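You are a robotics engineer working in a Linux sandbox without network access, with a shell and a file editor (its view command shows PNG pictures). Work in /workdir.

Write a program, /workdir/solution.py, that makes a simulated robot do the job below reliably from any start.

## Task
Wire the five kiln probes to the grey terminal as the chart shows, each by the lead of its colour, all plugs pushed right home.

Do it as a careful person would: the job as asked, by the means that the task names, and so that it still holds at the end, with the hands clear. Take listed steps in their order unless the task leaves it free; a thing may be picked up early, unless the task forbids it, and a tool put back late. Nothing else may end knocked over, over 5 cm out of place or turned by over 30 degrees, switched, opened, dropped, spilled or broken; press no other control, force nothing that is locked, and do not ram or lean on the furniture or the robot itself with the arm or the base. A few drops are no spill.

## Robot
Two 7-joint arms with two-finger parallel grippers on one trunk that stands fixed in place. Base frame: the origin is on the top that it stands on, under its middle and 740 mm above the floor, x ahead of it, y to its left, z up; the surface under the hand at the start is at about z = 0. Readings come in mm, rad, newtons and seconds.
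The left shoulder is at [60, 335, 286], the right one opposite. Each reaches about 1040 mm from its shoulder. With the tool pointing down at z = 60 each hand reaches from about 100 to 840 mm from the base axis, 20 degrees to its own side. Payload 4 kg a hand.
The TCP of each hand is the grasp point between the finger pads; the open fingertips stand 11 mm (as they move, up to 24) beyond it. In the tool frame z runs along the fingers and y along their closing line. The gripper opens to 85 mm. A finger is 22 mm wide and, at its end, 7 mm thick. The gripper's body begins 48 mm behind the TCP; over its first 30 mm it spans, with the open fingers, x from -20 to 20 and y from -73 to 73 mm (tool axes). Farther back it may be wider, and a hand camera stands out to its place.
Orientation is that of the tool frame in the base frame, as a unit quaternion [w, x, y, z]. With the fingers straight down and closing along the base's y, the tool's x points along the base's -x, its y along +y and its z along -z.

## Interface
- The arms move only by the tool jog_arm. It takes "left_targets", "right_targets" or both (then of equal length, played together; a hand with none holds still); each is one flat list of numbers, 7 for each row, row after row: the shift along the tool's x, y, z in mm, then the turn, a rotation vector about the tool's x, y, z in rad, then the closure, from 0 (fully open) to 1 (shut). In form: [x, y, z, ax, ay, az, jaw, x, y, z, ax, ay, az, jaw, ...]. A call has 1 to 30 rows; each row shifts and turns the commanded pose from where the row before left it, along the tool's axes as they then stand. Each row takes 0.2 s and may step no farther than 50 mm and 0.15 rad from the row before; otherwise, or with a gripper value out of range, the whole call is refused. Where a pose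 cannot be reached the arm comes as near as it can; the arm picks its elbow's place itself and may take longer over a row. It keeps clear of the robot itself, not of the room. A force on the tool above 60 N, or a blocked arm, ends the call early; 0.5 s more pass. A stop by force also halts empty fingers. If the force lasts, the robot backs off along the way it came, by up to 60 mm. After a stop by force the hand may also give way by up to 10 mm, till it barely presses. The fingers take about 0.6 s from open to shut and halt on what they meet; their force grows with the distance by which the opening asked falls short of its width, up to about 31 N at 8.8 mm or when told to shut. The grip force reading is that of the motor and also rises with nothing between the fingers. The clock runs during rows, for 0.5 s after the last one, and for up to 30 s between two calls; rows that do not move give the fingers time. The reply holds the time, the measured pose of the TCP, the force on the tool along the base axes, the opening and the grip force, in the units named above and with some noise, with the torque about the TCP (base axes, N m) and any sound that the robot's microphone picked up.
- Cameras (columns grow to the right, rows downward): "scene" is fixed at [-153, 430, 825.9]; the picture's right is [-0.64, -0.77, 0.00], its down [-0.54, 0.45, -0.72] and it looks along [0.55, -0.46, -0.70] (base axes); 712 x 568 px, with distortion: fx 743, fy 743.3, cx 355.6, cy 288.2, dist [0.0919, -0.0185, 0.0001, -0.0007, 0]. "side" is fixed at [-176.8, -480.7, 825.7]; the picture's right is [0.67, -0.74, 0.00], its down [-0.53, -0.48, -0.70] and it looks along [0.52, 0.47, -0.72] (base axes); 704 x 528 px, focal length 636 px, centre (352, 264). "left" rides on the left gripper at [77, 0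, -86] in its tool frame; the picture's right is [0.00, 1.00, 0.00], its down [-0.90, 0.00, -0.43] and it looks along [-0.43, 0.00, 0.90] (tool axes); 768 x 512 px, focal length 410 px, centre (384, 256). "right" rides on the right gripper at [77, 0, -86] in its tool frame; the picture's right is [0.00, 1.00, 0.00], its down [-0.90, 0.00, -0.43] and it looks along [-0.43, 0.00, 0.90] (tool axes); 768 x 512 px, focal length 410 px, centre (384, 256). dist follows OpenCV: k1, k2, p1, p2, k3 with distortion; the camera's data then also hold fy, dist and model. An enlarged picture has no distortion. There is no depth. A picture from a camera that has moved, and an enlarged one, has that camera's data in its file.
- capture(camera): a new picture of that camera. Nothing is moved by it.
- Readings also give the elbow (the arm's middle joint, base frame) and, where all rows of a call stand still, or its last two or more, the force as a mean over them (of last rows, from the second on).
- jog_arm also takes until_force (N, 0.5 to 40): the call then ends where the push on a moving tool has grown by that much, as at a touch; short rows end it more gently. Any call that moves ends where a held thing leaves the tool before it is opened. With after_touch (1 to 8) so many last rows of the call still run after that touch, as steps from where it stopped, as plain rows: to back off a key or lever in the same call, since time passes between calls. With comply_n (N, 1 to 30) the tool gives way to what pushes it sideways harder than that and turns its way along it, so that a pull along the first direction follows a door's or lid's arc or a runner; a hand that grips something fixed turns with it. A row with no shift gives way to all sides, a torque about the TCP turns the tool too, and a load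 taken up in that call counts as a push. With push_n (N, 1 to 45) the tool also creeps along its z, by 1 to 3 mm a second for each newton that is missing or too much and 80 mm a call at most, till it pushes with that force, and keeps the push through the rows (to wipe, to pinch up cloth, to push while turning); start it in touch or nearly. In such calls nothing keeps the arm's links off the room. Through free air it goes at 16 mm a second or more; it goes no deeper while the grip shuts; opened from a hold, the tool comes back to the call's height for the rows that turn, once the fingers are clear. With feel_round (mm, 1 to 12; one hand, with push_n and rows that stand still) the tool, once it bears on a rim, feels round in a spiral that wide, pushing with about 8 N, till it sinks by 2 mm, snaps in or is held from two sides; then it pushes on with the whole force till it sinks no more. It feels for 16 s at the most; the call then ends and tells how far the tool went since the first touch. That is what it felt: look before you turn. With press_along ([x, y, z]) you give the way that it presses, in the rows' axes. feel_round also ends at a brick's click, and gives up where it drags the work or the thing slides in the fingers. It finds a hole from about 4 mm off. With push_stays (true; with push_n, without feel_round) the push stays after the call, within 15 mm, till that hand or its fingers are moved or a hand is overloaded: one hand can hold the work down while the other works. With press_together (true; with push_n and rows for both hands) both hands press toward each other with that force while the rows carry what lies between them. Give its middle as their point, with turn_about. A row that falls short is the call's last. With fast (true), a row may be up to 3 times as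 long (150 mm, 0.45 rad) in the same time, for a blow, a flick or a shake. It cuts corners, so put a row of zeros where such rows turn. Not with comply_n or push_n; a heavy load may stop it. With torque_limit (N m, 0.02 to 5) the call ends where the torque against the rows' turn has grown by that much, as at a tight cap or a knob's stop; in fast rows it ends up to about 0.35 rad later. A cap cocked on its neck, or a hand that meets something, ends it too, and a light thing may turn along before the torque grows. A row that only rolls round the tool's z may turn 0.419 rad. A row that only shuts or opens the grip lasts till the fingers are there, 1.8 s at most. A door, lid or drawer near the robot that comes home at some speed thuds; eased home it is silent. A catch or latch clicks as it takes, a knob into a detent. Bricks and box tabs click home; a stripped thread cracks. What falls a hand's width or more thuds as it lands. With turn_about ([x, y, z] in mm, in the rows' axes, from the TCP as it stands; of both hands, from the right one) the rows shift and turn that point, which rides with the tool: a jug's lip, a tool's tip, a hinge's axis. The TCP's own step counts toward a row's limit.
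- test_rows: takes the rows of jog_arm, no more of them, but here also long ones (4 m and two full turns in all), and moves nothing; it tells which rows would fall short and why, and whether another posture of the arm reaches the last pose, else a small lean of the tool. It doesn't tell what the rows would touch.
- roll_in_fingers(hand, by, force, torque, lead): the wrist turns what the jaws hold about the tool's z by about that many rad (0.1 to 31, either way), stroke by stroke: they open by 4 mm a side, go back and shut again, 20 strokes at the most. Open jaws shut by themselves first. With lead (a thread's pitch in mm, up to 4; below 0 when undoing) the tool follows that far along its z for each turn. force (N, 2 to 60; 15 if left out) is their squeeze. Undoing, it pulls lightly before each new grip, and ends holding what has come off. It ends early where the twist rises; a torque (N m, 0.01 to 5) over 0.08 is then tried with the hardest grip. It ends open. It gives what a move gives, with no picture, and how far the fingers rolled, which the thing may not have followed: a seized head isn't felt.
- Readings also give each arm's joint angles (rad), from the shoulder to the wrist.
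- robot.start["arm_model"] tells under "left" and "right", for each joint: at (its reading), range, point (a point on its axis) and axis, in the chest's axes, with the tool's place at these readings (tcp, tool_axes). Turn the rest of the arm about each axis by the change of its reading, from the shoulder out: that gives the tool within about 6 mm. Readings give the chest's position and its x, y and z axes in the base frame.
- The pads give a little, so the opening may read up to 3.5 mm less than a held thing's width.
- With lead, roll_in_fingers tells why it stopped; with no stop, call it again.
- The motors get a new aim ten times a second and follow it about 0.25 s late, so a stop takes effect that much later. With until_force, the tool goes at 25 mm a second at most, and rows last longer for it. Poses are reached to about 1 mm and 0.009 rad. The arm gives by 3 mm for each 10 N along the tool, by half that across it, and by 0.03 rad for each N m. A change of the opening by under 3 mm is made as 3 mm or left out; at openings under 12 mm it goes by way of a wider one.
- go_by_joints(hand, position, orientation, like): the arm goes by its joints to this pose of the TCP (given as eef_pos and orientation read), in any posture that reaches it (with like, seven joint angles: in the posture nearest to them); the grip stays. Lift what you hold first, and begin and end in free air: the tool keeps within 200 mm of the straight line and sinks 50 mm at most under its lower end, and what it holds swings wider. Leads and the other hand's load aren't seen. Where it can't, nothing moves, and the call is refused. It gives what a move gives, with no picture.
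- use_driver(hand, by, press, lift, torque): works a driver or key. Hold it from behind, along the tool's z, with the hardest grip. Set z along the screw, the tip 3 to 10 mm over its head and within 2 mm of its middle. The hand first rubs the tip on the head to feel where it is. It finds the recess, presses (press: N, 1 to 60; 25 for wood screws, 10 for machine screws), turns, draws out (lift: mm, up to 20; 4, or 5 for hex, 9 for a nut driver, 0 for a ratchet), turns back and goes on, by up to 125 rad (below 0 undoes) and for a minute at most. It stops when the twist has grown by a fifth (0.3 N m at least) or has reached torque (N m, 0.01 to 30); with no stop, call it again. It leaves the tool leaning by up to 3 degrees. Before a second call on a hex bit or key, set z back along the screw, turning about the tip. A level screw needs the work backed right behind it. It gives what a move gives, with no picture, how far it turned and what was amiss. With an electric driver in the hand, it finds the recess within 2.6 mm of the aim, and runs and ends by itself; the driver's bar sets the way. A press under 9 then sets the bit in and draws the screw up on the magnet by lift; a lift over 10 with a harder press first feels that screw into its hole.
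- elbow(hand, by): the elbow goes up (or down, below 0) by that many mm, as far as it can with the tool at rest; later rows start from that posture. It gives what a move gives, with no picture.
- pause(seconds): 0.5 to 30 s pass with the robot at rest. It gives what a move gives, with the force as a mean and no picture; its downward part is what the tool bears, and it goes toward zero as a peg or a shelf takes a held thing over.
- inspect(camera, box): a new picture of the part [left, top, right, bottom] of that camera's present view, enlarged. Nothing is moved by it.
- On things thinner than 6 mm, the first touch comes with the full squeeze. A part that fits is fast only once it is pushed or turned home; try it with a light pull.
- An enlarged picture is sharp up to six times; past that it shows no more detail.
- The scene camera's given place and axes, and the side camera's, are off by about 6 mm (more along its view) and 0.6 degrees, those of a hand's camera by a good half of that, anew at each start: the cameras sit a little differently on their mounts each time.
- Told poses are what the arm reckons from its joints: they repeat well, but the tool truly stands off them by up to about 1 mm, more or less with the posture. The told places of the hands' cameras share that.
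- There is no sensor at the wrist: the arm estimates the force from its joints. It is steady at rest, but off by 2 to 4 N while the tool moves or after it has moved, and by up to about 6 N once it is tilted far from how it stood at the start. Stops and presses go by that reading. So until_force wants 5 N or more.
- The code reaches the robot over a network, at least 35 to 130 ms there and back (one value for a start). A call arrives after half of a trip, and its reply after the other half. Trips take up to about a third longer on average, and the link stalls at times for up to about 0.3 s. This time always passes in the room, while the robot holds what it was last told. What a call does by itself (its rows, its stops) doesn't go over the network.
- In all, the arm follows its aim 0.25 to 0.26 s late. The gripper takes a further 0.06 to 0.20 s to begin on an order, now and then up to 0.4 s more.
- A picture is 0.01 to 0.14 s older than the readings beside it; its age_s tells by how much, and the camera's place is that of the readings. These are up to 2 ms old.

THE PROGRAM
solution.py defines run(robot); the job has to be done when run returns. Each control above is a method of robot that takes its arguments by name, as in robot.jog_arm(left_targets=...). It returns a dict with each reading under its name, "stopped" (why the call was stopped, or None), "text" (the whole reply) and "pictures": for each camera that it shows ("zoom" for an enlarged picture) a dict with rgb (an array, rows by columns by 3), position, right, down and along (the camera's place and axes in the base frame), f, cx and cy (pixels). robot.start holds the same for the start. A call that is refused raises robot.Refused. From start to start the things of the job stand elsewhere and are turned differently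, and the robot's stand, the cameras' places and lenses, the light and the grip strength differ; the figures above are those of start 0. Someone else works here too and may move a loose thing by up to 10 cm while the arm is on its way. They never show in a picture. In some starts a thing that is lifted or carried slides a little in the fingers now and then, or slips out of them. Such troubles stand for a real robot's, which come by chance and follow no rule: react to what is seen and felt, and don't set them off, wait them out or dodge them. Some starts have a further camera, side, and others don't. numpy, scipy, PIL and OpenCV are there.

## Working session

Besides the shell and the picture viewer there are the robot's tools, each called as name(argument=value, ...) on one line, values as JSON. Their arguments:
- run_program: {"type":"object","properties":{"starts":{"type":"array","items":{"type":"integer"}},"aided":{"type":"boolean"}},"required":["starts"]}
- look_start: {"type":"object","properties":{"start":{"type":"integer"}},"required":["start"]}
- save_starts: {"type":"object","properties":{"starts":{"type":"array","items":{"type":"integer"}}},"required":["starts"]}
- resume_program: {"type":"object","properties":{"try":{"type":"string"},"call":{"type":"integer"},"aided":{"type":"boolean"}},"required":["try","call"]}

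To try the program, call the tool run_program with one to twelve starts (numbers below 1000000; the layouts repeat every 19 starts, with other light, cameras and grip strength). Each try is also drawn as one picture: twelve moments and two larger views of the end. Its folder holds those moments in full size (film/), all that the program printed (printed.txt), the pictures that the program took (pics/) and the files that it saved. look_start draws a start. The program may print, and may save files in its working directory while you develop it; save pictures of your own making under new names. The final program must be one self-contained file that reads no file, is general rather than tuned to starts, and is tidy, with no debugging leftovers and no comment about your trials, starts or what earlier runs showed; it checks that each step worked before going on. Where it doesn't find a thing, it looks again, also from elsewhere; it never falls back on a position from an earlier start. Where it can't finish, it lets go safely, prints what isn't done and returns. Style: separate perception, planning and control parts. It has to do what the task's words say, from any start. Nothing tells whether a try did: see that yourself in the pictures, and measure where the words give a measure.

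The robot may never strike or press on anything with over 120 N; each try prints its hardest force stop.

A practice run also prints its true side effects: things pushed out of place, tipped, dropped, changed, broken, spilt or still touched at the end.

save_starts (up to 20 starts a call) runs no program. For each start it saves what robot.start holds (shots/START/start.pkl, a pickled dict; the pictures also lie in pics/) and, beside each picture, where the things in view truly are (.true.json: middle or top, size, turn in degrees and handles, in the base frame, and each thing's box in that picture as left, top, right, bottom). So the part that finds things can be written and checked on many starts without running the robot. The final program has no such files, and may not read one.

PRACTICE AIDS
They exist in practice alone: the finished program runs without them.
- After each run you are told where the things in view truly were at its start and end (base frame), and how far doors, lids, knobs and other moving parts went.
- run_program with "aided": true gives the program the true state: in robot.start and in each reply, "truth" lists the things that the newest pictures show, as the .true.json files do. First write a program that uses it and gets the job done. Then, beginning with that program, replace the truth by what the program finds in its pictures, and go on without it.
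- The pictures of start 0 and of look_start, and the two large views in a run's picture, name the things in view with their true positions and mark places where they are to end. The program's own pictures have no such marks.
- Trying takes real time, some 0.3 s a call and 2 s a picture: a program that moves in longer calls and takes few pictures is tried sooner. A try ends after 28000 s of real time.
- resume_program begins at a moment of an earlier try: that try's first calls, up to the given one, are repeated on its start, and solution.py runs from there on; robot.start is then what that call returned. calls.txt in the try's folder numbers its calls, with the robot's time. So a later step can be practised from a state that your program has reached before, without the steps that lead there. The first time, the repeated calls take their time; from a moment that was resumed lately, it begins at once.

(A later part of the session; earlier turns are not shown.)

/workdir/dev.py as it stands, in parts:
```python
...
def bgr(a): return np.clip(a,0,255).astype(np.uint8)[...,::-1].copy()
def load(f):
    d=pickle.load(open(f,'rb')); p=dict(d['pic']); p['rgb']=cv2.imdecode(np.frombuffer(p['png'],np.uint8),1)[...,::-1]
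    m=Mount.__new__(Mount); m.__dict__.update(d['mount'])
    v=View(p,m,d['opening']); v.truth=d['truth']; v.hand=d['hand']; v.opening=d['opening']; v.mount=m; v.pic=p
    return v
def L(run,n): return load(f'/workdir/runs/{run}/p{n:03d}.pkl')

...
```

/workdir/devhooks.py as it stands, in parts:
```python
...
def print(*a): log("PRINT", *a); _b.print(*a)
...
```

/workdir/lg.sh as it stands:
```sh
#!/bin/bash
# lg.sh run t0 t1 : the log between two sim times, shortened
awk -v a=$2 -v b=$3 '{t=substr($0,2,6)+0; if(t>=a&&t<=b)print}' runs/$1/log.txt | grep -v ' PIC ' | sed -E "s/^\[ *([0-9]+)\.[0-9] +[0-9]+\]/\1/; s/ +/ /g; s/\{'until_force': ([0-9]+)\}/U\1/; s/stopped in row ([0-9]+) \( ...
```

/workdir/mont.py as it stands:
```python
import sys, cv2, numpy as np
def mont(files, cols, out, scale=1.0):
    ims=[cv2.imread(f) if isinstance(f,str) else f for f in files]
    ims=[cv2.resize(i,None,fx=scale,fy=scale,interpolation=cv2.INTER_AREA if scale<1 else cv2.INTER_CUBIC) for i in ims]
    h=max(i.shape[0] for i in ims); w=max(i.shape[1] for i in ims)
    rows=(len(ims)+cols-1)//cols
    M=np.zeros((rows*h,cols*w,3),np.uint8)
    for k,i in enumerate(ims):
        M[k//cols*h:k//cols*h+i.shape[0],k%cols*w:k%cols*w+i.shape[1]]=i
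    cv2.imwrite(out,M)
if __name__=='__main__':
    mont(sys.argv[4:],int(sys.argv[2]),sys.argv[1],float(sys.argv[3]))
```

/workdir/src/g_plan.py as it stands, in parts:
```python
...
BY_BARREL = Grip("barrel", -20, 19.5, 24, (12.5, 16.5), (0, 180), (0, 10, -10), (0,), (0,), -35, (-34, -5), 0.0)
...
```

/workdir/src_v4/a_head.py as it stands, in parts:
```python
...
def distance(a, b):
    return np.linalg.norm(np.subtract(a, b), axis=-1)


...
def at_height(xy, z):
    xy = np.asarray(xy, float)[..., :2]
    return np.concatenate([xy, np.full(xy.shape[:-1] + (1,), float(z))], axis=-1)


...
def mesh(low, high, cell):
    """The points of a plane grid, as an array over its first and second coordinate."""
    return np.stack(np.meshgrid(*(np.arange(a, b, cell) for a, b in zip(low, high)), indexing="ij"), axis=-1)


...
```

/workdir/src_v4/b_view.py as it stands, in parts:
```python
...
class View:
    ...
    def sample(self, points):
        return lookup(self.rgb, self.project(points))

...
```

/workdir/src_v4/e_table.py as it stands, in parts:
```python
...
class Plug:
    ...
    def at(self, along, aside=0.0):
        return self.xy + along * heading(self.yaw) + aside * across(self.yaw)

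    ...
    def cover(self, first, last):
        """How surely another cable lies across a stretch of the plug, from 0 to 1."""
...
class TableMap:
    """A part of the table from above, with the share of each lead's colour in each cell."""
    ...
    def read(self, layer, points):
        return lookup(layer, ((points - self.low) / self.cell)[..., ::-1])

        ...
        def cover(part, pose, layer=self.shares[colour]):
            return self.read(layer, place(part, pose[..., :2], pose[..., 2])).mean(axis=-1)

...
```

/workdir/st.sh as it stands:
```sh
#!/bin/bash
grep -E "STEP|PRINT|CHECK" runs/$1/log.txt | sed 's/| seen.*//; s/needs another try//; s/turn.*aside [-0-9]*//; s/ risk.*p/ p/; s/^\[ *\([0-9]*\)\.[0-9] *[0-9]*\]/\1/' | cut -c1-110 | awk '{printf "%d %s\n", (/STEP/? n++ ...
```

run_program(starts=[32,21,23,27,19,22], aided=true)

```text
start 32: the program ran to its end; ended at 1451 s after 592 calls; force stops 0; side effects: none; picture: runs/018_start32/film.png
truly, at the start (base frame, mm): red lead middle [298.0, -134.0, 4.0]; red plug middle [311.0, 116.0, 7.0], turned -17.0 degrees; red plug middle [313.0, -388.0, 7.0], turned 177.0 degrees; yellow lead middle [124.0, 6.0, 3.0]; yellow plug middle [136.0, 266.0, 7.0], turned 177.0 degrees; yellow plug middle [112.0, -254.0, 7.0], turned -2.0 degrees; green lead middle [255.0, -166.0, 3.0]; green plug middle [251.0, 94.0, 7.0], turned -180.0 degrees; green plug middle [260.0, -426.0, 7.0], turned 1.0 degrees; black lead middle [316.0, -4.0, 3.0]; black plug middle [328.0, 250.0, 7.0], turned 1.0 degrees; black plug middle [234.0, -246.0, 8.0], turned 155.0 degrees; blue lead middle [198.0, -130.0, 3.0]; blue plug middle [183.0, 129.0, 7.0], turned 4.0 degrees; blue plug middle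 [212.0, -390.0, 7.0], turned -177.0 degrees; wiring chart middle [646.0, -120.0, 133.0], turned -89.0 degrees
truly, at the end (base frame, mm): red lead middle [348.0, 102.0, 34.0]; red plug middle [405.0, 300.0, 50.0], turned -89.0 degrees; red plug middle [405.0, 0.0, 50.0], turned 90.0 degrees; yellow lead middle [284.0, 103.0, 27.0]; yellow plug middle [405.0, 225.0, 50.0], turned -90.0 degrees; yellow plug middle [405.0, -50.0, 50.0], turned -90.0 degrees; green lead middle [281.0, 110.0, 20.0]; green plug middle [405.0, 150.0, 50.0], turned -90.0 degrees; green plug middle [405.0, 50.0, 50.0], turned -90.0 degrees; black lead middle [337.0, -134.0, 33.0]; black plug middle [405.0, -150.0, 50.0], turned -90.0 degrees; black plug middle [405.0, -265.0, 50.0], turned 90.0 degrees; blue lead middle [283.0, -239.0, 22.0]; blue plug middle [405.0, -100.0, 50.0], turned 89.0 degrees; blue plug middle [405.0, -370.0, 50.0], turned 90.0 degrees; wiring chart middle [646.0, -120.0, 133.0], turned -89.0 degrees
The black plug needs another try: test refusal.
The black plug needs another try: test refusal.
The black plug needs another try: the fingers missed it.
The black plug needs another try: the fingers missed it.
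The black plug needs another try: it slipped out of the fingers.
The red plug needs another try: test refusal.
The red plug needs another try: it slipped out of the fingers.
The red plug needs another try: test refusal.
The green plug needs another try: test refusal.
The green plug needs another try: test refusal.
The blue plug needs another try: test refusal.
The blue plug needs another try: test refusal.
The yellow plug needs another try: test refusal.
The yellow plug needs another try: test refusal.
All five probes are wired.

start 21: the program ran to its end; ended at 1565 s after 652 calls; force stops 1, the hardest at 60 N; side effects: none; picture: runs/018_start21/film.png
truly, at the start (base frame, mm): red lead middle [415.0, -15.0, 4.0]; red plug middle [400.0, 243.0, 7.0], turned 179.0 degrees; red plug middle [418.0, -274.0, 7.0], turned 2.0 degrees; yellow lead middle [348.0, 202.0, 3.0]; yellow plug middle [305.0, 458.0, 7.0], turned -170.0 degrees; yellow plug middle [410.0, -50.0, 8.0], turned 12.0 degrees; green lead middle [296.0, 74.0, 3.0]; green plug middle [291.0, 335.0, 7.0], turned -179.0 degrees; green plug middle [301.0, -185.0, 7.0], turned 2.0 degrees; black lead middle [401.0, 103.0, 3.0]; black plug middle [426.0, 360.0, 7.0], turned 174.0 degrees; black plug middle [373.0, -154.0, 7.0], turned -3.0 degrees; blue lead middle [238.0, 56.0, 3.0]; blue plug middle [256.0, 315.0, 7.0], turned -4.0 degrees; blue plug middle [218.0, -204.0, 7.0], turned 175.0 degrees; wiring chart middle [714.0, 55.0, 133.0], turned -90.0 degrees
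truly, at the end (base frame, mm): red lead middle [342.0, 297.0, 21.0]; red plug middle [455.0, 450.0, 50.0], turned 90.0 degrees; red plug middle [455.0, 150.0, 50.0], turned 90.0 degrees; yellow lead middle [343.0, 257.0, 22.0]; yellow plug middle [455.0, 375.0, 50.0], turned 89.0 degrees; yellow plug middle [455.0, 100.0, 50.0], turned -92.0 degrees; green lead middle [321.0, 231.0, 22.0]; green plug middle [455.0, 300.0, 50.0], turned -90.0 degrees; green plug middle [455.0, 200.0, 50.0], turned -90.0 degrees; black lead middle [320.0, -71.0, 22.0]; black plug middle [455.0, 0.0, 50.0], turned -67.0 degrees; black plug middle [455.0, -115.0, 50.0], turned -90.0 degrees; blue lead middle [333.0, -92.0, 30.0]; blue plug middle [455.0, 50.0, 50.0], turned -88.0 degrees; blue plug middle [455.0, -220.0, 50.0], turned 90.0 degrees; wiring chart middle [714.0, 55.0, 133.0], turned -90.0 degrees
The black plug needs another try: test refusal.
The black plug needs another try: test refusal.
The red plug needs another try: test refusal.
The red plug needs another try: test refusal.
The yellow plug needs another try: test refusal.
The yellow plug needs another try: test refusal.
The yellow plug needs another try: it sits badly in the fingers.
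The yellow plug needs another try: the fingers missed it.
The yellow plug needs another try: it sits badly in the fingers.
The green plug needs another try: test refusal.
The green plug needs another try: it slipped out of the fingers.
The green plug needs another try: test refusal.
The blue plug needs another try: test refusal.
The blue plug needs another try: test refusal.
All five probes are wired.

start 23: the program ran to its end; ended at 1234 s after 498 calls; force stops 0; side effects: none; picture: runs/018_start23/film.png
truly, at the start (base frame, mm): red lead middle [339.0, -65.0, 3.0]; red plug middle [336.0, 195.0, 7.0], turned 1.0 degrees; red plug middle [340.0, -325.0, 7.0], turned 180.0 degrees; yellow lead middle [173.0, -54.0, 3.0]; yellow plug middle [182.0, 205.0, 7.0], turned 178.0 degrees; yellow plug middle [165.0, -314.0, 7.0], turned -1.0 degrees; green lead middle [380.0, -144.0, 3.0]; green plug middle [432.0, 97.0, 7.0], turned 146.0 degrees; green plug middle [416.0, -398.0, 7.0], turned 10.0 degrees; black lead middle [406.0, -31.0, 3.0]; black plug middle [411.0, 227.0, 7.0], turned 178.0 degrees; black plug middle [444.0, -281.0, 7.0], turned 23.0 degrees; blue lead middle [227.0, -151.0, 3.0]; blue plug middle [187.0, 106.0, 7.0], turned 9.0 degrees; blue plug middle [266.0, -408.0, 7.0], turned -172.0 degrees; wiring chart middle [714.0, -145.0, 133.0], turned -90.0 degrees
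truly, at the end (base frame, mm): red lead middle [382.0, 55.0, 37.0]; red plug middle [455.0, 250.0, 50.0], turned 90.0 degrees; red plug middle [455.0, -50.0, 50.0], turned -90.0 degrees; yellow lead middle [334.0, 44.0, 23.0]; yellow plug middle [455.0, 175.0, 50.0], turned 89.0 degrees; yellow plug middle [455.0, -100.0, 50.0], turned -94.0 degrees; green lead middle [388.0, -30.0, 30.0]; green plug middle [455.0, 100.0, 50.0], turned -90.0 degrees; green plug middle [455.0, 0.0, 50.0], turned -90.0 degrees; black lead middle [365.0, -197.0, 24.0]; black plug middle [455.0, -200.0, 50.0], turned -91.0 degrees; black plug middle [455.0, -315.0, 50.0], turned 92.0 degrees; blue lead middle [331.0, -287.0, 23.0]; blue plug middle [455.0, -150.0, 50.0], turned -87.0 degrees; blue plug middle [455.0, -420.0, 50.0], turned -93.0 degrees; wiring chart middle [714.0, -145.0, 133.0], turned -90.0 degrees
The red plug needs another try: test refusal.
The red plug needs another try: test refusal.
The green plug needs another try: test refusal.
The green plug needs another try: test refusal.
The black plug needs another try: test refusal.
The black plug needs another try: test refusal.
The blue plug needs another try: test refusal.
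The blue plug needs another try: test refusal.
The yellow plug needs another try: test refusal.
The yellow plug needs another try: test refusal.
All five probes are wired.

start 27: the program ran to its end; ended at 2252 s after 1036 calls; force stops 0; side effects: none; picture: runs/018_start27/film.png
truly, at the start (base frame, mm): red lead middle [332.0, -181.0, 3.0]; red plug middle [324.0, 79.0, 7.0], turned 2.0 degrees; red plug middle [338.0, -441.0, 7.0], turned -179.0 degrees; yellow lead middle [192.0, -89.0, 3.0]; yellow plug middle [169.0, 170.0, 7.0], turned -175.0 degrees; yellow plug middle [217.0, -348.0, 7.0], turned 6.0 degrees; green lead middle [307.0, -40.0, 3.0]; green plug middle [315.0, 220.0, 7.0], turned 178.0 degrees; green plug middle [301.0, -299.0, 7.0], turned -1.0 degrees; black lead middle [374.0, 50.0, 3.0]; black plug middle [345.0, 309.0, 7.0], turned -174.0 degrees; black plug middle [404.0, -208.0, 7.0], turned 7.0 degrees; blue lead middle [256.0, 16.0, 3.0]; blue plug middle [274.0, 275.0, 7.0], turned -4.0 degrees; blue plug middle [236.0, -243.0, 7.0], turned 175.0 degrees; wiring chart middle [692.0, -119.0, 133.0], turned -88.0 degrees
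truly, at the end (base frame, mm): red lead middle [340.0, 139.0, 22.0]; red plug middle [455.0, 300.0, 50.0], turned 89.0 degrees; red plug middle [455.0, 0.0, 50.0], turned -90.0 degrees; yellow lead middle [332.0, 88.0, 22.0]; yellow plug middle [455.0, 225.0, 50.0], turned 87.0 degrees; yellow plug middle [455.0, -50.0, 50.0], turned 93.0 degrees; green lead middle [394.0, 99.0, 27.0]; green plug middle [455.0, 150.0, 50.0], turned 90.0 degrees; green plug middle [455.0, 50.0, 50.0], turned 90.0 degrees; black lead middle [352.0, -145.0, 26.0]; black plug middle [454.0, -150.0, 50.0], turned 90.0 degrees; black plug middle [455.0, -265.0, 50.0], turned 90.0 degrees; blue lead middle [332.0, -234.0, 23.0]; blue plug middle [455.0, -100.0, 50.0], turned 87.0 degrees; blue plug middle [455.0, -370.0, 50.0], turned 93.0 degrees; wiring chart middle [692.0, -119.0, 133.0], turned -88.0 degrees
The black plug needs another try: test refusal.
The black plug needs another try: test refusal.
The red plug needs another try: test refusal.
The red plug needs another try: test refusal.
The green plug needs another try: the hand was held back.
The green plug needs another try: test refusal.
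The green plug needs another try: test refusal.
The green plug needs another try: the hand was held back.
The blue plug needs another try: test refusal.
The blue plug needs another try: test refusal.
The yellow plug needs another try: test refusal.
The yellow plug needs another try: test refusal.
All five probes are wired.

start 19: the program ran to its end; ended at 1184 s after 487 calls; force stops 0; side effects: none; picture: runs/018_start19/film.png
truly, at the start (base frame, mm): red lead middle [337.0, -18.0, 3.0]; red plug middle [334.0, 242.0, 7.0], turned 1.0 degrees; red plug middle [339.0, -278.0, 7.0], turned -180.0 degrees; yellow lead middle [165.0, -3.0, 3.0]; yellow plug middle [143.0, 256.0, 7.0], turned -176.0 degrees; yellow plug middle [188.0, -262.0, 7.0], turned 5.0 degrees; green lead middle [295.0, -13.0, 3.0]; green plug middle [288.0, 247.0, 7.0], turned -179.0 degrees; green plug middle [302.0, -273.0, 7.0], turned 2.0 degrees; black lead middle [417.0, -31.0, 3.0]; black plug middle [425.0, 229.0, 7.0], turned 178.0 degrees; black plug middle [412.0, -291.0, 7.0], turned -1.0 degrees; blue lead middle [267.0, -135.0, 3.0]; blue plug middle [242.0, 123.0, 7.0], turned 6.0 degrees; blue plug middle [291.0, -394.0, 7.0], turned -175.0 degrees; wiring chart middle [715.0, -57.0, 133.0], turned -90.0 degrees
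truly, at the end (base frame, mm): red lead middle [373.0, 161.0, 32.0]; red plug middle [455.0, 350.0, 50.0], turned 91.0 degrees; red plug middle [455.0, 50.0, 50.0], turned 90.0 degrees; yellow lead middle [336.0, 129.0, 24.0]; yellow plug middle [455.0, 275.0, 50.0], turned 85.0 degrees; yellow plug middle [455.0, 0.0, 50.0], turned 91.0 degrees; green lead middle [357.0, 85.0, 28.0]; green plug middle [455.0, 200.0, 50.0], turned -86.0 degrees; green plug middle [455.0, 100.0, 50.0], turned 90.0 degrees; black lead middle [377.0, -92.0, 26.0]; black plug middle [455.0, -100.0, 50.0], turned -90.0 degrees; black plug middle [455.0, -215.0, 50.0], turned 90.0 degrees; blue lead middle [355.0, -148.0, 21.0]; blue plug middle [455.0, -50.0, 50.0], turned -89.0 degrees; blue plug middle [455.0, -320.0, 50.0], turned -93.0 degrees; wiring chart middle [715.0, -57.0, 133.0], turned -90.0 degrees
The red plug needs another try: test refusal.
The red plug needs another try: test refusal.
The black plug needs another try: test refusal.
The black plug needs another try: test refusal.
The blue plug needs another try: test refusal.
The blue plug needs another try: test refusal.
The green plug needs another try: test refusal.
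The green plug needs another try: test refusal.
The yellow plug needs another try: test refusal.
The yellow plug needs another try: test refusal.
All five probes are wired.

start 22: the program ran to its end; ended at 1626 s after 629 calls; force stops 0; side effects: none; picture: runs/018_start22/film.png
truly, at the start (base frame, mm): red lead middle [288.0, -48.0, 3.0]; red plug middle [279.0, 211.0, 7.0], turned 2.0 degrees; red plug middle [295.0, -308.0, 7.0], turned -179.0 degrees; yellow lead middle [146.0, 50.0, 3.0]; yellow plug middle [142.0, 309.0, 7.0], turned -180.0 degrees; yellow plug middle [150.0, -211.0, 7.0], turned 1.0 degrees; green lead middle [246.0, 30.0, 3.0]; green plug middle [246.0, 290.0, 7.0], turned 179.0 degrees; green plug middle [246.0, -230.0, 7.0], turned 0.0 degrees; black lead middle [340.0, 119.0, 3.0]; black plug middle [355.0, 379.0, 7.0], turned 177.0 degrees; black plug middle [328.0, -140.0, 7.0], turned -2.0 degrees; blue lead middle [196.0, 111.0, 3.0]; blue plug middle [183.0, 370.0, 7.0], turned 3.0 degrees; blue plug middle [208.0, -149.0, 7.0], turned -178.0 degrees; wiring chart middle [646.0, 4.0, 133.0], turned -93.0 degrees
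truly, at the end (base frame, mm): red lead middle [324.0, 274.0, 25.0]; red plug middle [405.0, 400.0, 50.0], turned 89.0 degrees; red plug middle [405.0, 100.0, 50.0], turned -90.0 degrees; yellow lead middle [284.0, 189.0, 21.0]; yellow plug middle [405.0, 325.0, 50.0], turned 83.0 degrees; yellow plug middle [405.0, 50.0, 50.0], turned 91.0 degrees; green lead middle [351.0, 122.0, 37.0]; green plug middle [405.0, 250.0, 50.0], turned -84.0 degrees; green plug middle [405.0, 150.0, 50.0], turned -87.0 degrees; black lead middle [299.0, -39.0, 27.0]; black plug middle [405.0, -50.0, 50.0], turned -90.0 degrees; black plug middle [405.0, -165.0, 50.0], turned -91.0 degrees; blue lead middle [292.0, -120.0, 23.0]; blue plug middle [405.0, 0.0, 50.0], turned 87.0 degrees; blue plug middle [405.0, -270.0, 50.0], turned 90.0 degrees; wiring chart middle [646.0, 4.0, 133.0], turned -93.0 degrees
The black plug needs another try: test refusal.
The black plug needs another try: test refusal.
The red plug needs another try: test refusal.
The red plug needs another try: test refusal.
The blue plug needs another try: test refusal.
The blue plug needs another try: test refusal.
The yellow plug needs another try: test refusal.
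The yellow plug needs another try: test refusal.
The green plug needs another try: test refusal.
The green plug needs another try: test refusal.
The green plug needs another try: it sits badly in the fingers.
All five probes are wired.
```

```bash
cd /workdir; ./st.sh 018_start27 0 200 | cut -c1-105; grep -n "passed" runs/018_start21/log.txt | cut -c1-160
```

```text
0 20 STEP right black ends at [ 401. -218.] yaw -85  -> None cost -0.01 p011 
1 40 STEP left black barrel at [343. 305.] yaw 117  -> [ 459. -151.] cost -0.34 p014 
1 63 PRINT The black plug : test refusal.
2 69 STEP right black barrel at [ 258. -201.] yaw -115  -> [ 458. -266.] cost -1.22 p018 
2 92 PRINT The black plug : test refusal.
3 98 STEP left black barrel at [218. 128.] yaw 149  -> [ 459. -151.] cost 0.69 p022 
4 134 STEP left black cable at [138. -40.] yaw 25  -> None cost 6.26 p030 
5 166 STEP right black cable at [140. -24.] yaw 5  -> None cost 6.10 p037 
6 199 STEP right black cable at [140. -14.] yaw 5  -> None cost 6.51 p044 
7 231 STEP left black cable at [140. -10.] yaw 5  -> None cost 6.51 p051 
8 263 STEP right black cable at [140.  -7.] yaw 0  -> None cost 6.92 p058 
9 294 STEP left black cable at [140.  -3.] yaw 0  -> None cost 6.90 p065 
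10 323 STEP right black barrel at [165. -11.] yaw -4  -> [ 458. -266.] cost -0.88 p070 
11 336 STEP right black cable at [140.  -3.] yaw 0  -> None cost 7.35 p077 
12 369 STEP left black cable at [140.  -2.] yaw -5  -> None cost 7.35 p084 
13 401 STEP left black cable at [140.  -1.] yaw -5  -> None cost 7.80 p091 
14 434 STEP right black cable at [136.   0.] yaw -5  -> None cost 7.76 p098 
15 466 STEP right red barrel at [ 339. -449.] yaw -90  -> [457.  -2.] cost 7.95 p105 
15 525 PRINT The red plug : test refusal.
16 530 STEP left red barrel at [338.  92.] yaw 94  -> [461. 299.] cost -2.69 p109 
16 582 PRINT The red plug : test refusal.
17 587 STEP right red ends at [ 330. -137.] yaw -87  -> None cost 0.39 p113 
18 595 STEP left red barrel at [212.  57.] yaw 102  -> [461. 299.] cost 0.56 p116 
19 648 STEP right red barrel at [349. -92.] yaw -71  -> [457.  -2.] cost -3.46 p120 
20 697 STEP left black cable at [140.  -2.] yaw -10  -> None cost 8.26 p128 
21 740 STEP right black cable at [140.   0.] yaw -5  -> None cost 8.25 p135 
22 779 STEP right black barrel at [154.  -4.] yaw -8  -> [ 458. -266.] cost -0.39 p140 
23 792 STEP left green barrel at [317. 223.] yaw 85  -> [459. 148.] cost 8.62 p147 
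23 806 PRINT The green plug : the hand was held back.
24 837 STEP left black cable at [140.   3.] yaw -10  -> None cost 8.69 p154 
25 879 STEP right black cable at [140.   3.] yaw -5  -> None cost 8.69 p161 
26 924 STEP left black cable at [140.   1.] yaw 0  -> None cost 9.13 p168 
27 968 STEP right black cable at [140.   4.] yaw -5  -> None cost 9.13 p175 
28 1012 STEP left black cable at [140.   6.] yaw -5  -> None cost 9.57 p182 
29 1054 STEP right black cable at [140.   9.] yaw -5  -> None cost 9.57 p189 
30 1097 STEP left black cable at [140.  10.] yaw -5  -> None cost 10.00 p196 
31 1137 STEP right black barrel at [155.  11.] yaw 0  -> [ 458. -266.] cost 0.06 p201 
32 1144 STEP left black barrel at [111.  11.] yaw -176  -> None cost 0.81 p204 
33 1157 STEP right black cable at [140.  11.] yaw 0  -> None cost 10.00 p211 
34 1201 STEP left green barrel at [319. 201.] yaw 70  -> [459. 148.] cost 10.25 p218 
34 1236 PRINT The green plug : test refusal.
35 1251 STEP right green ends at [350. 124.] yaw 58  -> None cost -1.46 p222 
36 1289 STEP right green ends at [314. 139.] yaw 68  -> None cost 1.33 p225 
37 1328 STEP right green barrel at [ 297. -181.] yaw -104  -> [458.  48.] cost -0.53 p228 
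37 1371 PRINT The green plug : test refusal.
38 1394 STEP right black barrel at [118. -28.] yaw -133  -> [ 458. -266.] cost 0.55 p232 
39 1448 STEP right green barrel at [ 264. -143.] yaw -92  -> [458.  48.] cost 1.31 p236 
39 1477 PRINT The green plug : the hand was held back.
40 1500 STEP left green ends at [312. -69.] yaw -65  -> None cost 1.98 p239 
41 1538 STEP left green barrel at [228. 112.] yaw 50  -> [459. 148.] cost 2.39 p242 
42 1584 STEP right green barrel at [ 292. -107.] yaw -70  -> [458.  48.] cost -1.19 p246 
43 1628 STEP left blue ends at [277. 280.] yaw 83  -> None cost 2.54 p250 
44 1668 STEP left blue barrel at [320. 232.] yaw 93  -> [ 459. -101.] cost 1.10 p253 
44 1719 PRINT The blue plug : test refusal.
45 1735 STEP left blue barrel at [262. 137.] yaw 76  -> [ 459. -101.] cost 0.88 p257 
46 1784 STEP left blue ends at [ 243. -260.] yaw -28  -> None cost 1.10 p261 
47 1826 STEP right blue barrel at [ 278. -157.] yaw -55  -> [ 458. -371.] cost -1.13 p264 
47 1878 PRINT The blue plug : test refusal.
48 1893 STEP right blue barrel at [ 276. -100.] yaw -51  -> [ 458. -371.] cost 0.38 p268 
49 1944 STEP right yellow ends at [ 214. -356.] yaw -84  -> None cost 2.73 p272 
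50 1986 STEP right yellow barrel at [ 357. -325.] yaw -76  -> [457. -52.] cost -1.68 p275 
50 2028 PRINT The yellow plug : test refusal.
51 2043 STEP right yellow barrel at [ 278. -146.] yaw -61  -> [457. -52.] cost 0.27 p279 
52 2090 STEP left yellow ends at [106. 260.] yaw 95  -> None cost 1.52 p285 
53 2133 STEP left yellow barrel at [228. 115.] yaw 56  -> [460. 224.] cost -1.08 p288 
53 2181 PRINT The yellow plug : test refusal.
54 2197 STEP left yellow barrel at [157.  67.] yaw 54  -> [460. 224.] cost 0.63 p292 
54 2250 CHECK p295 [('red', 27.5), ('yellow', 28.0), ('green', 28.0), ('red', 30.5), ('green', 29.5)]
54 2250 CHECK p296 [('blue', 29.5), ('black', 28.5), ('yellow', 29.5), ('blue', 28.5), ('black', 30.0)]
54 2250 PRINT All five probes are wired.
584:[1030.0  1466] #449   jog r 1  [269.2, -126.0, 34.6] yaw 5.5 pitch -0.1 F [0.1, -1.4, 3.4] op 30.1 30.2 q [ 0.63  0.55 -0.18  2.35  0.35  0.28  2.12] stoppe
```

```bash
cd /workdir && cat steps.py | head -30; python3 steps.py 018_start27 3 5; W=160 ./lg.sh 018_start27 92 170 | grep -v test_rows | cut -c1-150; W=250 ./lg.sh 018_start21 1020 1034
```

```text
# steps.py RUN first last : top views of the table before each step
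import sys,re
from dev import *
run=sys.argv[1]; a,b=int(sys.argv[2]),int(sys.argv[3])
txt=open(f'runs/{run}/log.txt').read().split('\n')
face=[float(l.split('ROW')[1].split()[0]) for l in txt if ' ROW ' in l][0]
pics={}
S=[];recent=[]
for l in txt:
    m=re.search(r"PIC p(\d+) capture \{'camera': '(\w+)'",l)
    if m: recent.append(int(m[1]))
    if ' CLOSE' in l or ' HOLD' in l or ' ROW ' in l: recent=[]
    if ' STEP ' in l: S.append([l,recent[:2],[]]); recent=[]
    elif S and re.search('CLOSE none|PLACE|PRINT',l): S[-1][2].append(l[15:])
ims=[];cell=1.5
for k,(l,ns,ex) in enumerate(S):
    if not a<=k<=b or len(ns)<2: continue
    pts=at_height(mesh((40,-480),(face+20,480),cell),7.5)
    vl,vr=(L(run,n) for n in ns)
    w=(pts[...,1]>0)[...,None]
    im=bgr(np.where(w,vl.sample(pts),vr.sample(pts)))[::-1,::-1].copy()
    P=lambda q:(int((480-q[1])/cell),int((face+20-q[0])/cell))
    m=re.search(r'STEP (\w+) (\w+) (\w+) at \[([^\]]*)\].*-> (\[[^\]]*\]|None) cost (\S+)',l)
    xy=np.array(m[4].split(),float); cv2.circle(im,P(xy),14,(255,0,255),1)
    to=None
    if m[5]!='None': to=np.array(m[5][1:-1].split(),float)
    for e in ex:
        if e.startswith('PLACE'): to=np.array(re.search(r'\[(.*)\]',e)[1].split(),float)
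    if to is not None: cv2.arrowedLine(im,P(xy),P(to),(255,0,255),1,cv2.LINE_AA,tipLength=0.05)
    t=f"{k} t{l[1:7].strip()} {m[1][0]} {m[2]} {m[3]} {m[6]} "+" ".join('none' if 'none' in e else e.split(':')[-1][:22] for e in ex if not e.startswith('PLACE'))
55 steps
92 #65 jog r 1 [138.9, -49.5, 27.2] yaw -114.1 pitch 0.1 F [1.9, -0.6, 0.3] op 24.4 0.1 
92 PRINT The black plug needs another try: test refusal.
97 #66 jog l 19 [419.1, 199.9, 380.6] yaw -0.2 pitch -22.3 F [1.9, 0.1, 0.5] op 85.1 0.1 
97 #66 jog r 19 [417.7, -200.9, 381.2] yaw -0.2 pitch -21.9 F [0.0, -0.5, -0.1] op 24.4 0.1 
98 #67 jog l 1 [419.1, 200.0, 380.5] yaw -0.2 pitch -22.3 F [2.0, 0.1, 0.5] op 85.1 0.0 
98 #67 jog r 1 [417.9, -200.7, 380.8] yaw -0.1 pitch -21.9 F [0.3, -0.9, 0.1] op 85.1 0.1 
98 STEP left black barrel at [218. 128.] yaw 149 turn 0 pitch 0 aside 0 -> [ 459. -151.] cost 0.69 risk 0.00 p022 
104 #71 jog l 20 [235.3, 117.6, 129.8] yaw 149.4 pitch 0.0 F [-0.1, -1.6, -0.4] op 85.1 0.1 
104 #71 jog r 20 [499.7, -460.0, 380.1] yaw -57.2 pitch 0.1 F [1.8, 1.3, 0.8] op 85.1 0.1 
104 CLOSE [220.64 128.47] yaw 150 score 1.00 TRUE black plug [224.0, 126.0, 8.0] rel [-14. -1.5 121.8] tilt 90
106 #73 jog l 4 [237.9, 118.7, 45.6] yaw 150.3 pitch 0.0 F [0.3, -1.2, -0.1] op 24.1 0.1 
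108 #74 jog l 5 U6 [237.9, 118.2, 26.9] yaw 150.2 pitch 0.0 F [0.0, -1.2, -0.5] op 24.1 0.1 
109 #75 jog l 1 [237.9, 118.2, 26.9] yaw 150.2 pitch 0.0 F [-0.8, -1.1, -0.8] op 14.9 41.6 
111 #76 jog l 6 [268.4, 101.0, 131.1] yaw 150.2 pitch -0.1 F [0.6, -1.1, 0.0] op 14.9 41.4 
116 #77 jog l 23 [393.9, -150.9, 67.8] yaw 0.1 pitch -0.2 F [0.5, -1.9, 0.2] op 14.9 41.8 
116 HOLD 20.8 19.2 -2.0 sup 0.45 prior 20.1 19.4 p024
116 MOUTH [ 459.76 -150.84] was [ 458.76 -150.84] TRUE black plug [409.0, -150.0, 48.0] rel [-15.2 0.9 19.7] tilt 90
117 #79 jog l 1 [403.0, -150.7, 70.1] yaw 0.2 pitch -0.2 F [-0.7, -1.2, -0.3] op 14.9 42.5 
119 #80 jog l 5 U15 [418.9, -150.7, 69.6] yaw 0.1 pitch 0.1 F [-1.5, -1.6, -2.3] op 14.9 41.7 
122 #81 jog l 14 U25 [440.3, -150.6, 69.3] yaw -0.3 pitch -0.9 F [-1.6, -0.7, -1.8] op 14.9 42.4 STOP12 force ['heard: snap']
123 #82 jog l 8 U18 [440.2, -150.5, 69.2] yaw -0.2 pitch -0.8 F [-1.5, -1.0, -3.6] op 14.9 41.5 STOP5 force 
124 #83 jog l 1 [440.7, -150.3, 70.8] yaw -0.2 pitch -0.0 F [-0.7, -0.5, 0.2] op 28.4 0.1 
127 #84 jog l 12 [415.9, 200.6, 379.7] yaw 0.2 pitch -21.6 F [2.2, 0.3, -1.0] op 28.4 0.0 
127 #84 jog r 12 [418.5, -200.1, 380.4] yaw -0.0 pitch -21.9 F [-0.2, -0.1, 0.5] op 85.1 0.0 
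129 #85 jog l 1 [416.1, 200.1, 379.3] yaw 0.2 pitch -21.9 F [2.7, 0.2, -1.6] op 85.1 0.2 
129 #85 jog r 1 [418.5, -200.1, 380.4] yaw -0.0 pitch -21.9 F [-0.2, 0.0, 0.4] op 85.1 0.0 
131 #88 jog l 3 [429.2, 290.5, 289.4] yaw 0.2 pitch -35.1 F [3.2, -0.4, -0.4] op 85.1 0.2 
131 #88 jog r 3 [428.4, -290.2, 289.5] yaw -0.0 pitch -35.2 F [1.8, 0.2, 0.7] op 85.1 0.1 
134 #91 jog l 5 [397.9, 109.5, 329.9] yaw -0.2 pitch -11.9 F [1.5, -1.0, -0.7] op 85.1 0.0 
134 #91 jog r 5 [398.4, -109.3, 330.0] yaw 0.3 pitch -12.0 F [0.8, 0.7, 2.9] op 85.1 0.0 
134 STEP left black cable at [138. -40.] yaw 25 turn 0 pitch 0 aside 0 -> None cost 6.26 risk 0.00 p030 
138 #95 jog l 9 [124.3, -46.8, 130.1] yaw 25.0 pitch -0.2 F [-1.2, -0.7, 0.5] op 85.1 0.1 
138 #95 jog r 9 [499.5, -461.3, 379.0] yaw -57.5 pitch -0.2 F [0.1, 0.6, 0.1] op 85.1 0.1 
138 CLOSE [112.83 -55.64] yaw 25 score 1.00 TRUE black plug [19.0, -105.0, 8.0] rel [119.7 -7.9 122.5] tilt 90
140 #97 jog l 5 [99.6, -60.9, 40.0] yaw 25.0 pitch 0.2 F [-1.1, -0.6, 0.6] op 17.5 0.0 
142 #98 jog l 5 U6 [99.8, -62.4, 24.0] yaw 25.1 pitch 0.2 F [-0.1, 0.4, 3.8] op 17.5 0.0 
143 #99 jog l 1 [99.0, -62.6, 24.0] yaw 25.0 pitch 0.1 F [0.6, -0.7, 3.7] op 2.3 36.7 
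148 #100 jog l 5 U20 [99.4, -62.2, 129.2] yaw 25.0 pitch -0.1 F [-0.5, -1.4, 1.3] op 2.3 36.9 
152 #101 jog l 18 U13 [99.6, -62.0, 60.2] yaw 25.0 pitch -0.1 F [-1.2, -1.7, -0.1] op 2.3 37.3 
154 #102 jog l 8 U6 [99.3, -62.5, 29.9] yaw 25.0 pitch -0.2 F [0.0, -1.3, -0.5] op 2.3 36.4 
155 #103 jog l 1 [99.3, -62.5, 29.8] yaw 25.0 pitch -0.2 F [0.2, -1.3, -0.6] op 18.5 0.0 
159 #104 jog l 14 [416.8, 201.1, 382.5] yaw 0.2 pitch -21.9 F [1.9, -0.7, -0.7] op 18.5 0.1 
159 #104 jog r 14 [417.7, -199.7, 379.5] yaw -0.1 pitch -22.1 F [0.7, 0.0, 2.3] op 85.1 0.0 
160 #105 jog l 1 [416.9, 201.3, 382.1] yaw 0.2 pitch -21.8 F [2.2, 0.8, -0.3] op 85.1 0.1 
160 #105 jog r 1 [417.7, -199.7, 379.4] yaw -0.1 pitch -22.1 F [0.7, 0.1, 2.3] op 85.1 0.1 
162 #108 jog l 3 [429.4, 289.4, 289.8] yaw 0.2 pitch -34.8 F [3.7, 0.8, -0.1] op 85.1 0.1 
162 #108 jog r 3 [429.0, -290.0, 289.7] yaw 0.1 pitch -35.2 F [1.2, -1.5, 2.2] op 85.1 0.1 
166 #111 jog l 5 [397.9, 110.0, 329.0] yaw -0.5 pitch -12.1 F [1.1, -1.5, 0.3] op 85.1 0.0 
166 #111 jog r 5 [398.5, -109.8, 329.7] yaw 0.1 pitch -11.8 F [-1.1, -1.4, 1.9] op 85.1 0.1 
166 STEP right black cable at [140. -24.] yaw 5 turn 0 pitch 0 aside 0 -> None cost 6.10 risk 0.00 p037 
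1020 #439 jog l 12 [417.4, 200.0, 380.4] yaw -0.0 pitch -21.8 F [1.1, 1.6, -0.6] op 84.7 0.0 
1020 #439 jog r 12 [417.8, -199.9, 379.7] yaw -0.2 pitch -22.0 F [-1.2, 0.6, -1.3] op 23.4 0.0 
1021 #440 jog l 1 [417.5, 200.0, 380.3] yaw -0.0 pitch -21.8 F [1.1, 1.6, -0.4] op 84.7 0.0 
1021 #440 jog r 1 [417.5, -200.1, 378.9] yaw -0.1 pitch -22.0 F [-1.5, 0.3, -1.1] op 85.0 0.0 
1021 STEP right green ends at [ 270. -144.] yaw -84 turn 90 pitch 0 aside 0 -> None cost 0.58 risk 0.00 p095 
1025 #444 jog l 8 [499.9, 460.1, 379.2] yaw 57.2 pitch -0.4 F [-0.4, -0.8, 0.6] op 84.7 0.1 
1025 #444 jog r 8 [268.1, -130.4, 130.2] yaw 6.1 pitch -0.1 F [-0.2, -0.2, 0.0] op 85.0 0.1 
1025 CLOSE [ 269.48 -141.88] yaw -84 score 0.98 TRUE green plug [267.0, -138.0, 8.0] rel [ 1.6 -7.2 122.2] tilt 89
1027 #447 jog r 4 [267.4, -126.7, 48.4] yaw 5.5 pitch -0.2 F [-1.0, -1.3, 1.4] op 41.6 0.1 
1029 #448 jog r 5 U6 [269.2, -126.7, 32.7] yaw 5.5 pitch -0.1 F [-1.5, -0.1, 6.1] op 42.0 0.0 
1030 #449 jog r 1 [269.2, -126.0, 34.6] yaw 5.5 pitch -0.1 F [0.1, -1.4, 3.4] op 30.1 30.2 STOP1 the force on the tool passed 
```

View /workdir/view/a.png

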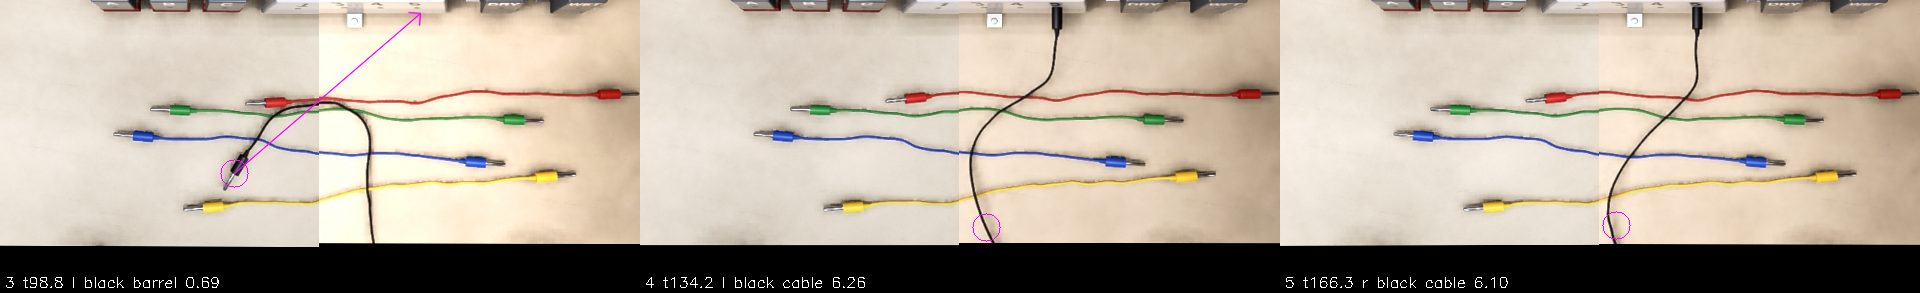

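```bash
cd /workdir && python3 - <<'E'
import pickle,glob
last=None
for f in sorted(glob.glob('runs/018_start27/p*.pkl')):
    d=pickle.load(open(f,'rb'))
    T=[t['centre'] for t in d['truth'] or [] if t['name']=='black plug' and abs(t['centre'][1]+150)<5 and t['centre'][0]>440]
    if T and T!=last: print(f[-8:],T); last=T
E
grep -h "at the end" runs/01[0-8]*/*.txt 2>/dev/null | head -1 | cut -c1-100; ls runs/018_start27 | grep -v pkl
```

```text
p025.pkl [[455.0, -150.0, 50.0]]
p238.pkl [[454.0, -150.0, 50.0]]
calls.txt
film
film.png
log.txt
pics
printed.txt
solution.py
```

```bash
cd /workdir && grep -n "p23[0-8]" runs/018_start27/log.txt | grep PIC | cut -c1-80; W=170 ./lg.sh 018_start27 1394 1500 | grep -v test_rows; python3 steps.py 018_start27 38 40
```

```text
927:[1353.5  1938] #705 PIC p230 inspect {'camera': 'right', 'box': [313, 238, 4
944:[1394.0  2008] #716 PIC p231 capture {'camera': 'left'}
945:[1394.0  2009] #717 PIC p232 capture {'camera': 'right'}
949:[1399.7  2016] #720 PIC p233 capture {'camera': 'right'}
956:[1427.5  2085] #726 PIC p234 inspect {'camera': 'right', 'box': [307, 237, 4
969:[1448.5  2114] #735 PIC p235 capture {'camera': 'left'}
970:[1448.5  2115] #736 PIC p236 capture {'camera': 'right'}
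974:[1452.8  2120] #739 PIC p237 capture {'camera': 'right'}
993:[1500.8  2241] #754 PIC p238 capture {'camera': 'left'}
1394 #715 jog l 2 [418.7, 200.1, 379.4] yaw 0.0 pitch -21.7 F [2.1, 0.0, 0.0] op 85.1 0.0 
1394 #715 jog r 2 [419.0, -199.4, 380.0] yaw 0.1 pitch -21.9 F [0.9, -0.5, 1.4] op 85.1 0.1 
1394 STEP right black barrel at [118. -28.] yaw -133 turn 0 pitch 0 aside 0 -> [ 458. -266.] cost 0.55 risk 0.02 p232 
1399 #719 jog l 18 [500.5, 459.8, 379.9] yaw 57.2 pitch 0.0 F [0.2, 0.0, 0.6] op 85.1 0.1 
1399 #719 jog r 18 [131.4, -12.9, 130.2] yaw -133.1 pitch 0.2 F [-1.0, -1.1, 1.6] op 85.1 0.1 
1399 CLOSE [118.28 -27.68] yaw -134 score 0.98 TRUE black plug [121.0, -25.0, 8.0] rel [-15.6 -0.2 122.3] tilt 90
1401 #721 jog r 4 [131.8, -13.4, 44.1] yaw -134.2 pitch 0.0 F [1.3, -0.4, 1.7] op 23.8 0.0 
1402 #722 jog r 5 U6 [132.4, -13.2, 28.0] yaw -134.2 pitch -0.1 F [0.9, -0.2, -0.2] op 23.8 0.0 
1404 #723 jog r 1 [132.4, -13.1, 28.1] yaw -134.2 pitch -0.1 F [0.7, -0.2, -0.3] op 14.9 42.2 
1409 #724 jog r 6 U20 [157.4, 11.4, 130.2] yaw -134.2 pitch 0.3 F [-0.3, 0.6, 0.6] op 14.9 41.9 
1427 #725 jog r 21 U20 [392.9, -265.2, 69.7] yaw -0.1 pitch -0.0 F [0.7, 0.0, 0.8] op 14.9 41.8 
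1427 HOLD 21.9 20.6 0.5 sup 0.48 prior 20.3 20.6 p234
1427 MOUTH [ 460.71 -264.97] was [ 458.46 -265.9 ] TRUE black plug [409.0, -265.0, 49.0] rel [-16.1 0.1 20.7] tilt 90
1428 #727 jog r 1 [403.2, -264.7, 70.0] yaw -0.1 pitch -0.1 F [-0.2, 0.7, 2.3] op 14.9 42.2 
1430 #728 jog r 5 U15 [418.8, -265.0, 70.6] yaw 0.3 pitch -0.1 F [-2.5, 0.4, -0.2] op 14.9 41.5 
1433 #729 jog r 14 U25 [439.6, -265.1, 69.9] yaw 0.3 pitch -2.3 F [0.6, 1.2, 0.6] op 14.9 41.8 STOP11 the force on the tool change ['heard: snap']
1434 #730 jog r 9 U18 [439.6, -265.2, 69.8] yaw 0.5 pitch -2.4 F [0.0, 0.0, -0.2] op 14.9 41.9 STOP4 force 
1435 #731 jog r 1 [439.6, -265.3, 69.8] yaw 0.5 pitch -1.8 F [0.1, 0.5, 1.8] op 28.4 0.1 
1444 #732 jog r 30 U20 [441.0, -264.4, 289.5] yaw 0.5 pitch -1.8 F [1.5, -0.8, 1.2] op 28.4 0.1 
1447 #733 jog l 8 [418.0, 199.2, 380.4] yaw -0.3 pitch -21.7 F [3.5, -0.4, 0.4] op 85.1 0.2 
1447 #733 jog r 8 [419.0, -199.8, 379.8] yaw -0.2 pitch -22.3 F [1.0, -0.7, 0.7] op 28.4 0.1 
1448 #734 jog l 1 [418.5, 199.8, 380.4] yaw -0.1 pitch -21.7 F [3.4, -0.6, 0.8] op 85.1 0.0 
1448 #734 jog r 1 [418.9, -199.8, 379.7] yaw -0.2 pitch -22.3 F [1.0, -0.7, 0.8] op 85.1 0.1 
1448 STEP right green barrel at [ 264. -143.] yaw -92 turn 0 pitch 0 aside 0 -> [458. 48.] cost 1.31 risk 0.20 p236 
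1452 #738 jog l 13 [499.9, 460.8, 379.9] yaw 57.4 pitch -0.2 F [0.5, 0.6, 0.5] op 85.1 0.1 
1452 #738 jog r 13 [266.0, -122.8, 129.2] yaw -91.9 pitch -0.1 F [-0.3, 0.4, 1.6] op 85.1 0.1 
1452 CLOSE [ 269.36 -137.17] yaw -89 score 0.82 TRUE green plug [269.0, -133.0, 8.0] rel [-10.3 2.8 121.2] tilt 90
1454 #740 jog r 4 [268.4, -116.5, 45.4] yaw -88.7 pitch -0.3 F [-0.2, -1.4, 1.1] op 24.4 0.0 
1456 #741 jog r 5 U6 [269.2, -117.9, 27.6] yaw -88.7 pitch -0.3 F [1.7, 0.0, 3.1] op 24.8 0.6 
1461 #742 jog r 1 [270.4, -117.8, 27.9] yaw -88.8 pitch -0.1 F [3.0, -1.8, 4.1] op 14.9 41.6 
1467 #743 jog r 6 U20 [273.0, -86.1, 127.2] yaw -89.4 pitch 0.6 F [14.1, -7.9, -4.4] op 13.9 41.4 
1473 #744 jog r 15 U20 [353.3, -15.0, 122.2] yaw -31.0 pitch 1.2 F [5.4, -8.5, -0.5] op 14.5 42.2 STOP10 the force on the tool change 
1473 PLACE [162. -81.2] yaw -89
1477 #746 jog r 13 U20 [307.9, -42.4, 124.2] yaw -49.8 pitch 2.7 F [8.0, -7.9, -1.8] op 14.5 42.1 STOP5 force 
1477 PRINT The green plug needs another try: the hand was held back.
1481 #747 jog r 5 U20 [306.1, -38.9, 62.6] yaw -49.4 pitch -0.0 F [3.9, -5.3, 0.4] op 14.5 42.0 
1483 #748 jog r 9 U6 [310.2, -43.9, 31.7] yaw -50.1 pitch 0.7 F [4.9, -5.3, 2.2] op 14.5 41.6 STOP9 force 
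1484 #749 jog r 1 [309.9, -43.3, 33.0] yaw -50.1 pitch 0.7 F [5.5, -4.5, 1.3] op 14.5 41.4 
1486 #750 jog r 1 [310.2, -44.5, 33.0] yaw -50.4 pitch 0.9 F [2.0, 0.6, 1.8] op 27.1 0.5 
1497 #751 jog r 30 U20 [308.3, -43.1, 291.3] yaw -49.5 pitch 0.4 F [-0.3, -2.0, 1.2] op 27.1 0.0 
1499 #752 jog l 8 [418.4, 198.8, 379.7] yaw 0.1 pitch -21.8 F [3.4, -0.1, -0.7] op 85.1 0.0 
1499 #752 jog r 8 [419.3, -200.2, 379.5] yaw 0.0 pitch -22.1 F [0.4, 0.1, 1.2] op 27.1 0.1 
55 steps
```

View /workdir/view/a.png

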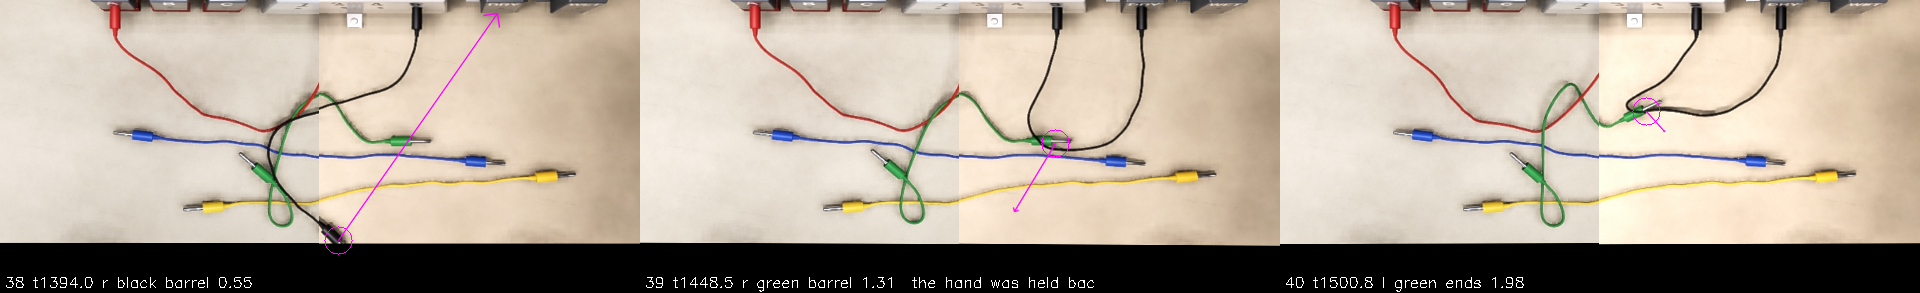

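```bash
cd /workdir && cat > t34.py <<'E'
from dev import *
import sys
run,n,col=sys.argv[1],int(sys.argv[2]),sys.argv[3]; c=np.array(sys.argv[4:6],float)
v=L(run,n); t=TableMap(v,c-100,c+100,0.5)
p=min([p for p in t.plugs if p.colour==col],key=lambda p:distance(p.xy,c))
print(p.xy,np.degrees(p.yaw),'cover',p.cover(*BY_BARREL.free))
along=np.arange(-40,10.,2)
np.set_printoptions(precision=1,suppress=True,linewidth=220)
for a in (-11,-2,0,2,11): print(a,t.read(t.shares['black'],p.at(along[:,None],a)))
pts=at_height(mesh(c-60,c+60,0.25),7.5)
im=bgr(v.sample(pts))[::-1,::-1]; b=bgr(np.repeat(t.read(t.shares['black'],pts[...,:2])[...,None]*255,3,-1))[::-1,::-1]
cv2.imwrite('view/a.png',np.hstack([im,b]))
E
python3 t34.py 018_start27 237 green 269 -137
```

```text
[ 269.52702511 -137.18091937] -88.9507047513635 cover 0.2788626253604889
-11 [0.  0.  0.  0.  0.  0.  0.  0.  0.  0.  0.  0.  0.  0.  0.  0.  0.  0.3 1.  1.  1.  1.  0.4 0.  0. ]
-2 [0.  0.  0.  0.  0.  0.  0.  0.  0.  0.  0.  0.  0.  0.6 1.  1.  0.  0.  0.  0.  0.  0.  1.  0.6 0.1]
0 [0. 0. 0. 0. 0. 0. 0. 0. 0. 0. 0. 0. 0. 1. 1. 0. 0. 0. 0. 0. 0. 0. 1. 1. 1.]
2 [0.  0.  0.  0.  0.  0.  0.  0.  0.  0.  0.  0.  1.  1.  0.9 0.  0.  0.  0.  0.  0.  0.  0.  0.  0. ]
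11 [0.  0.  0.  0.  0.  0.  0.  0.  0.  0.  1.  1.  0.9 0.  0.  0.  0.  0.  0.  0.  0.  0.  0.  0.  0. ]
```

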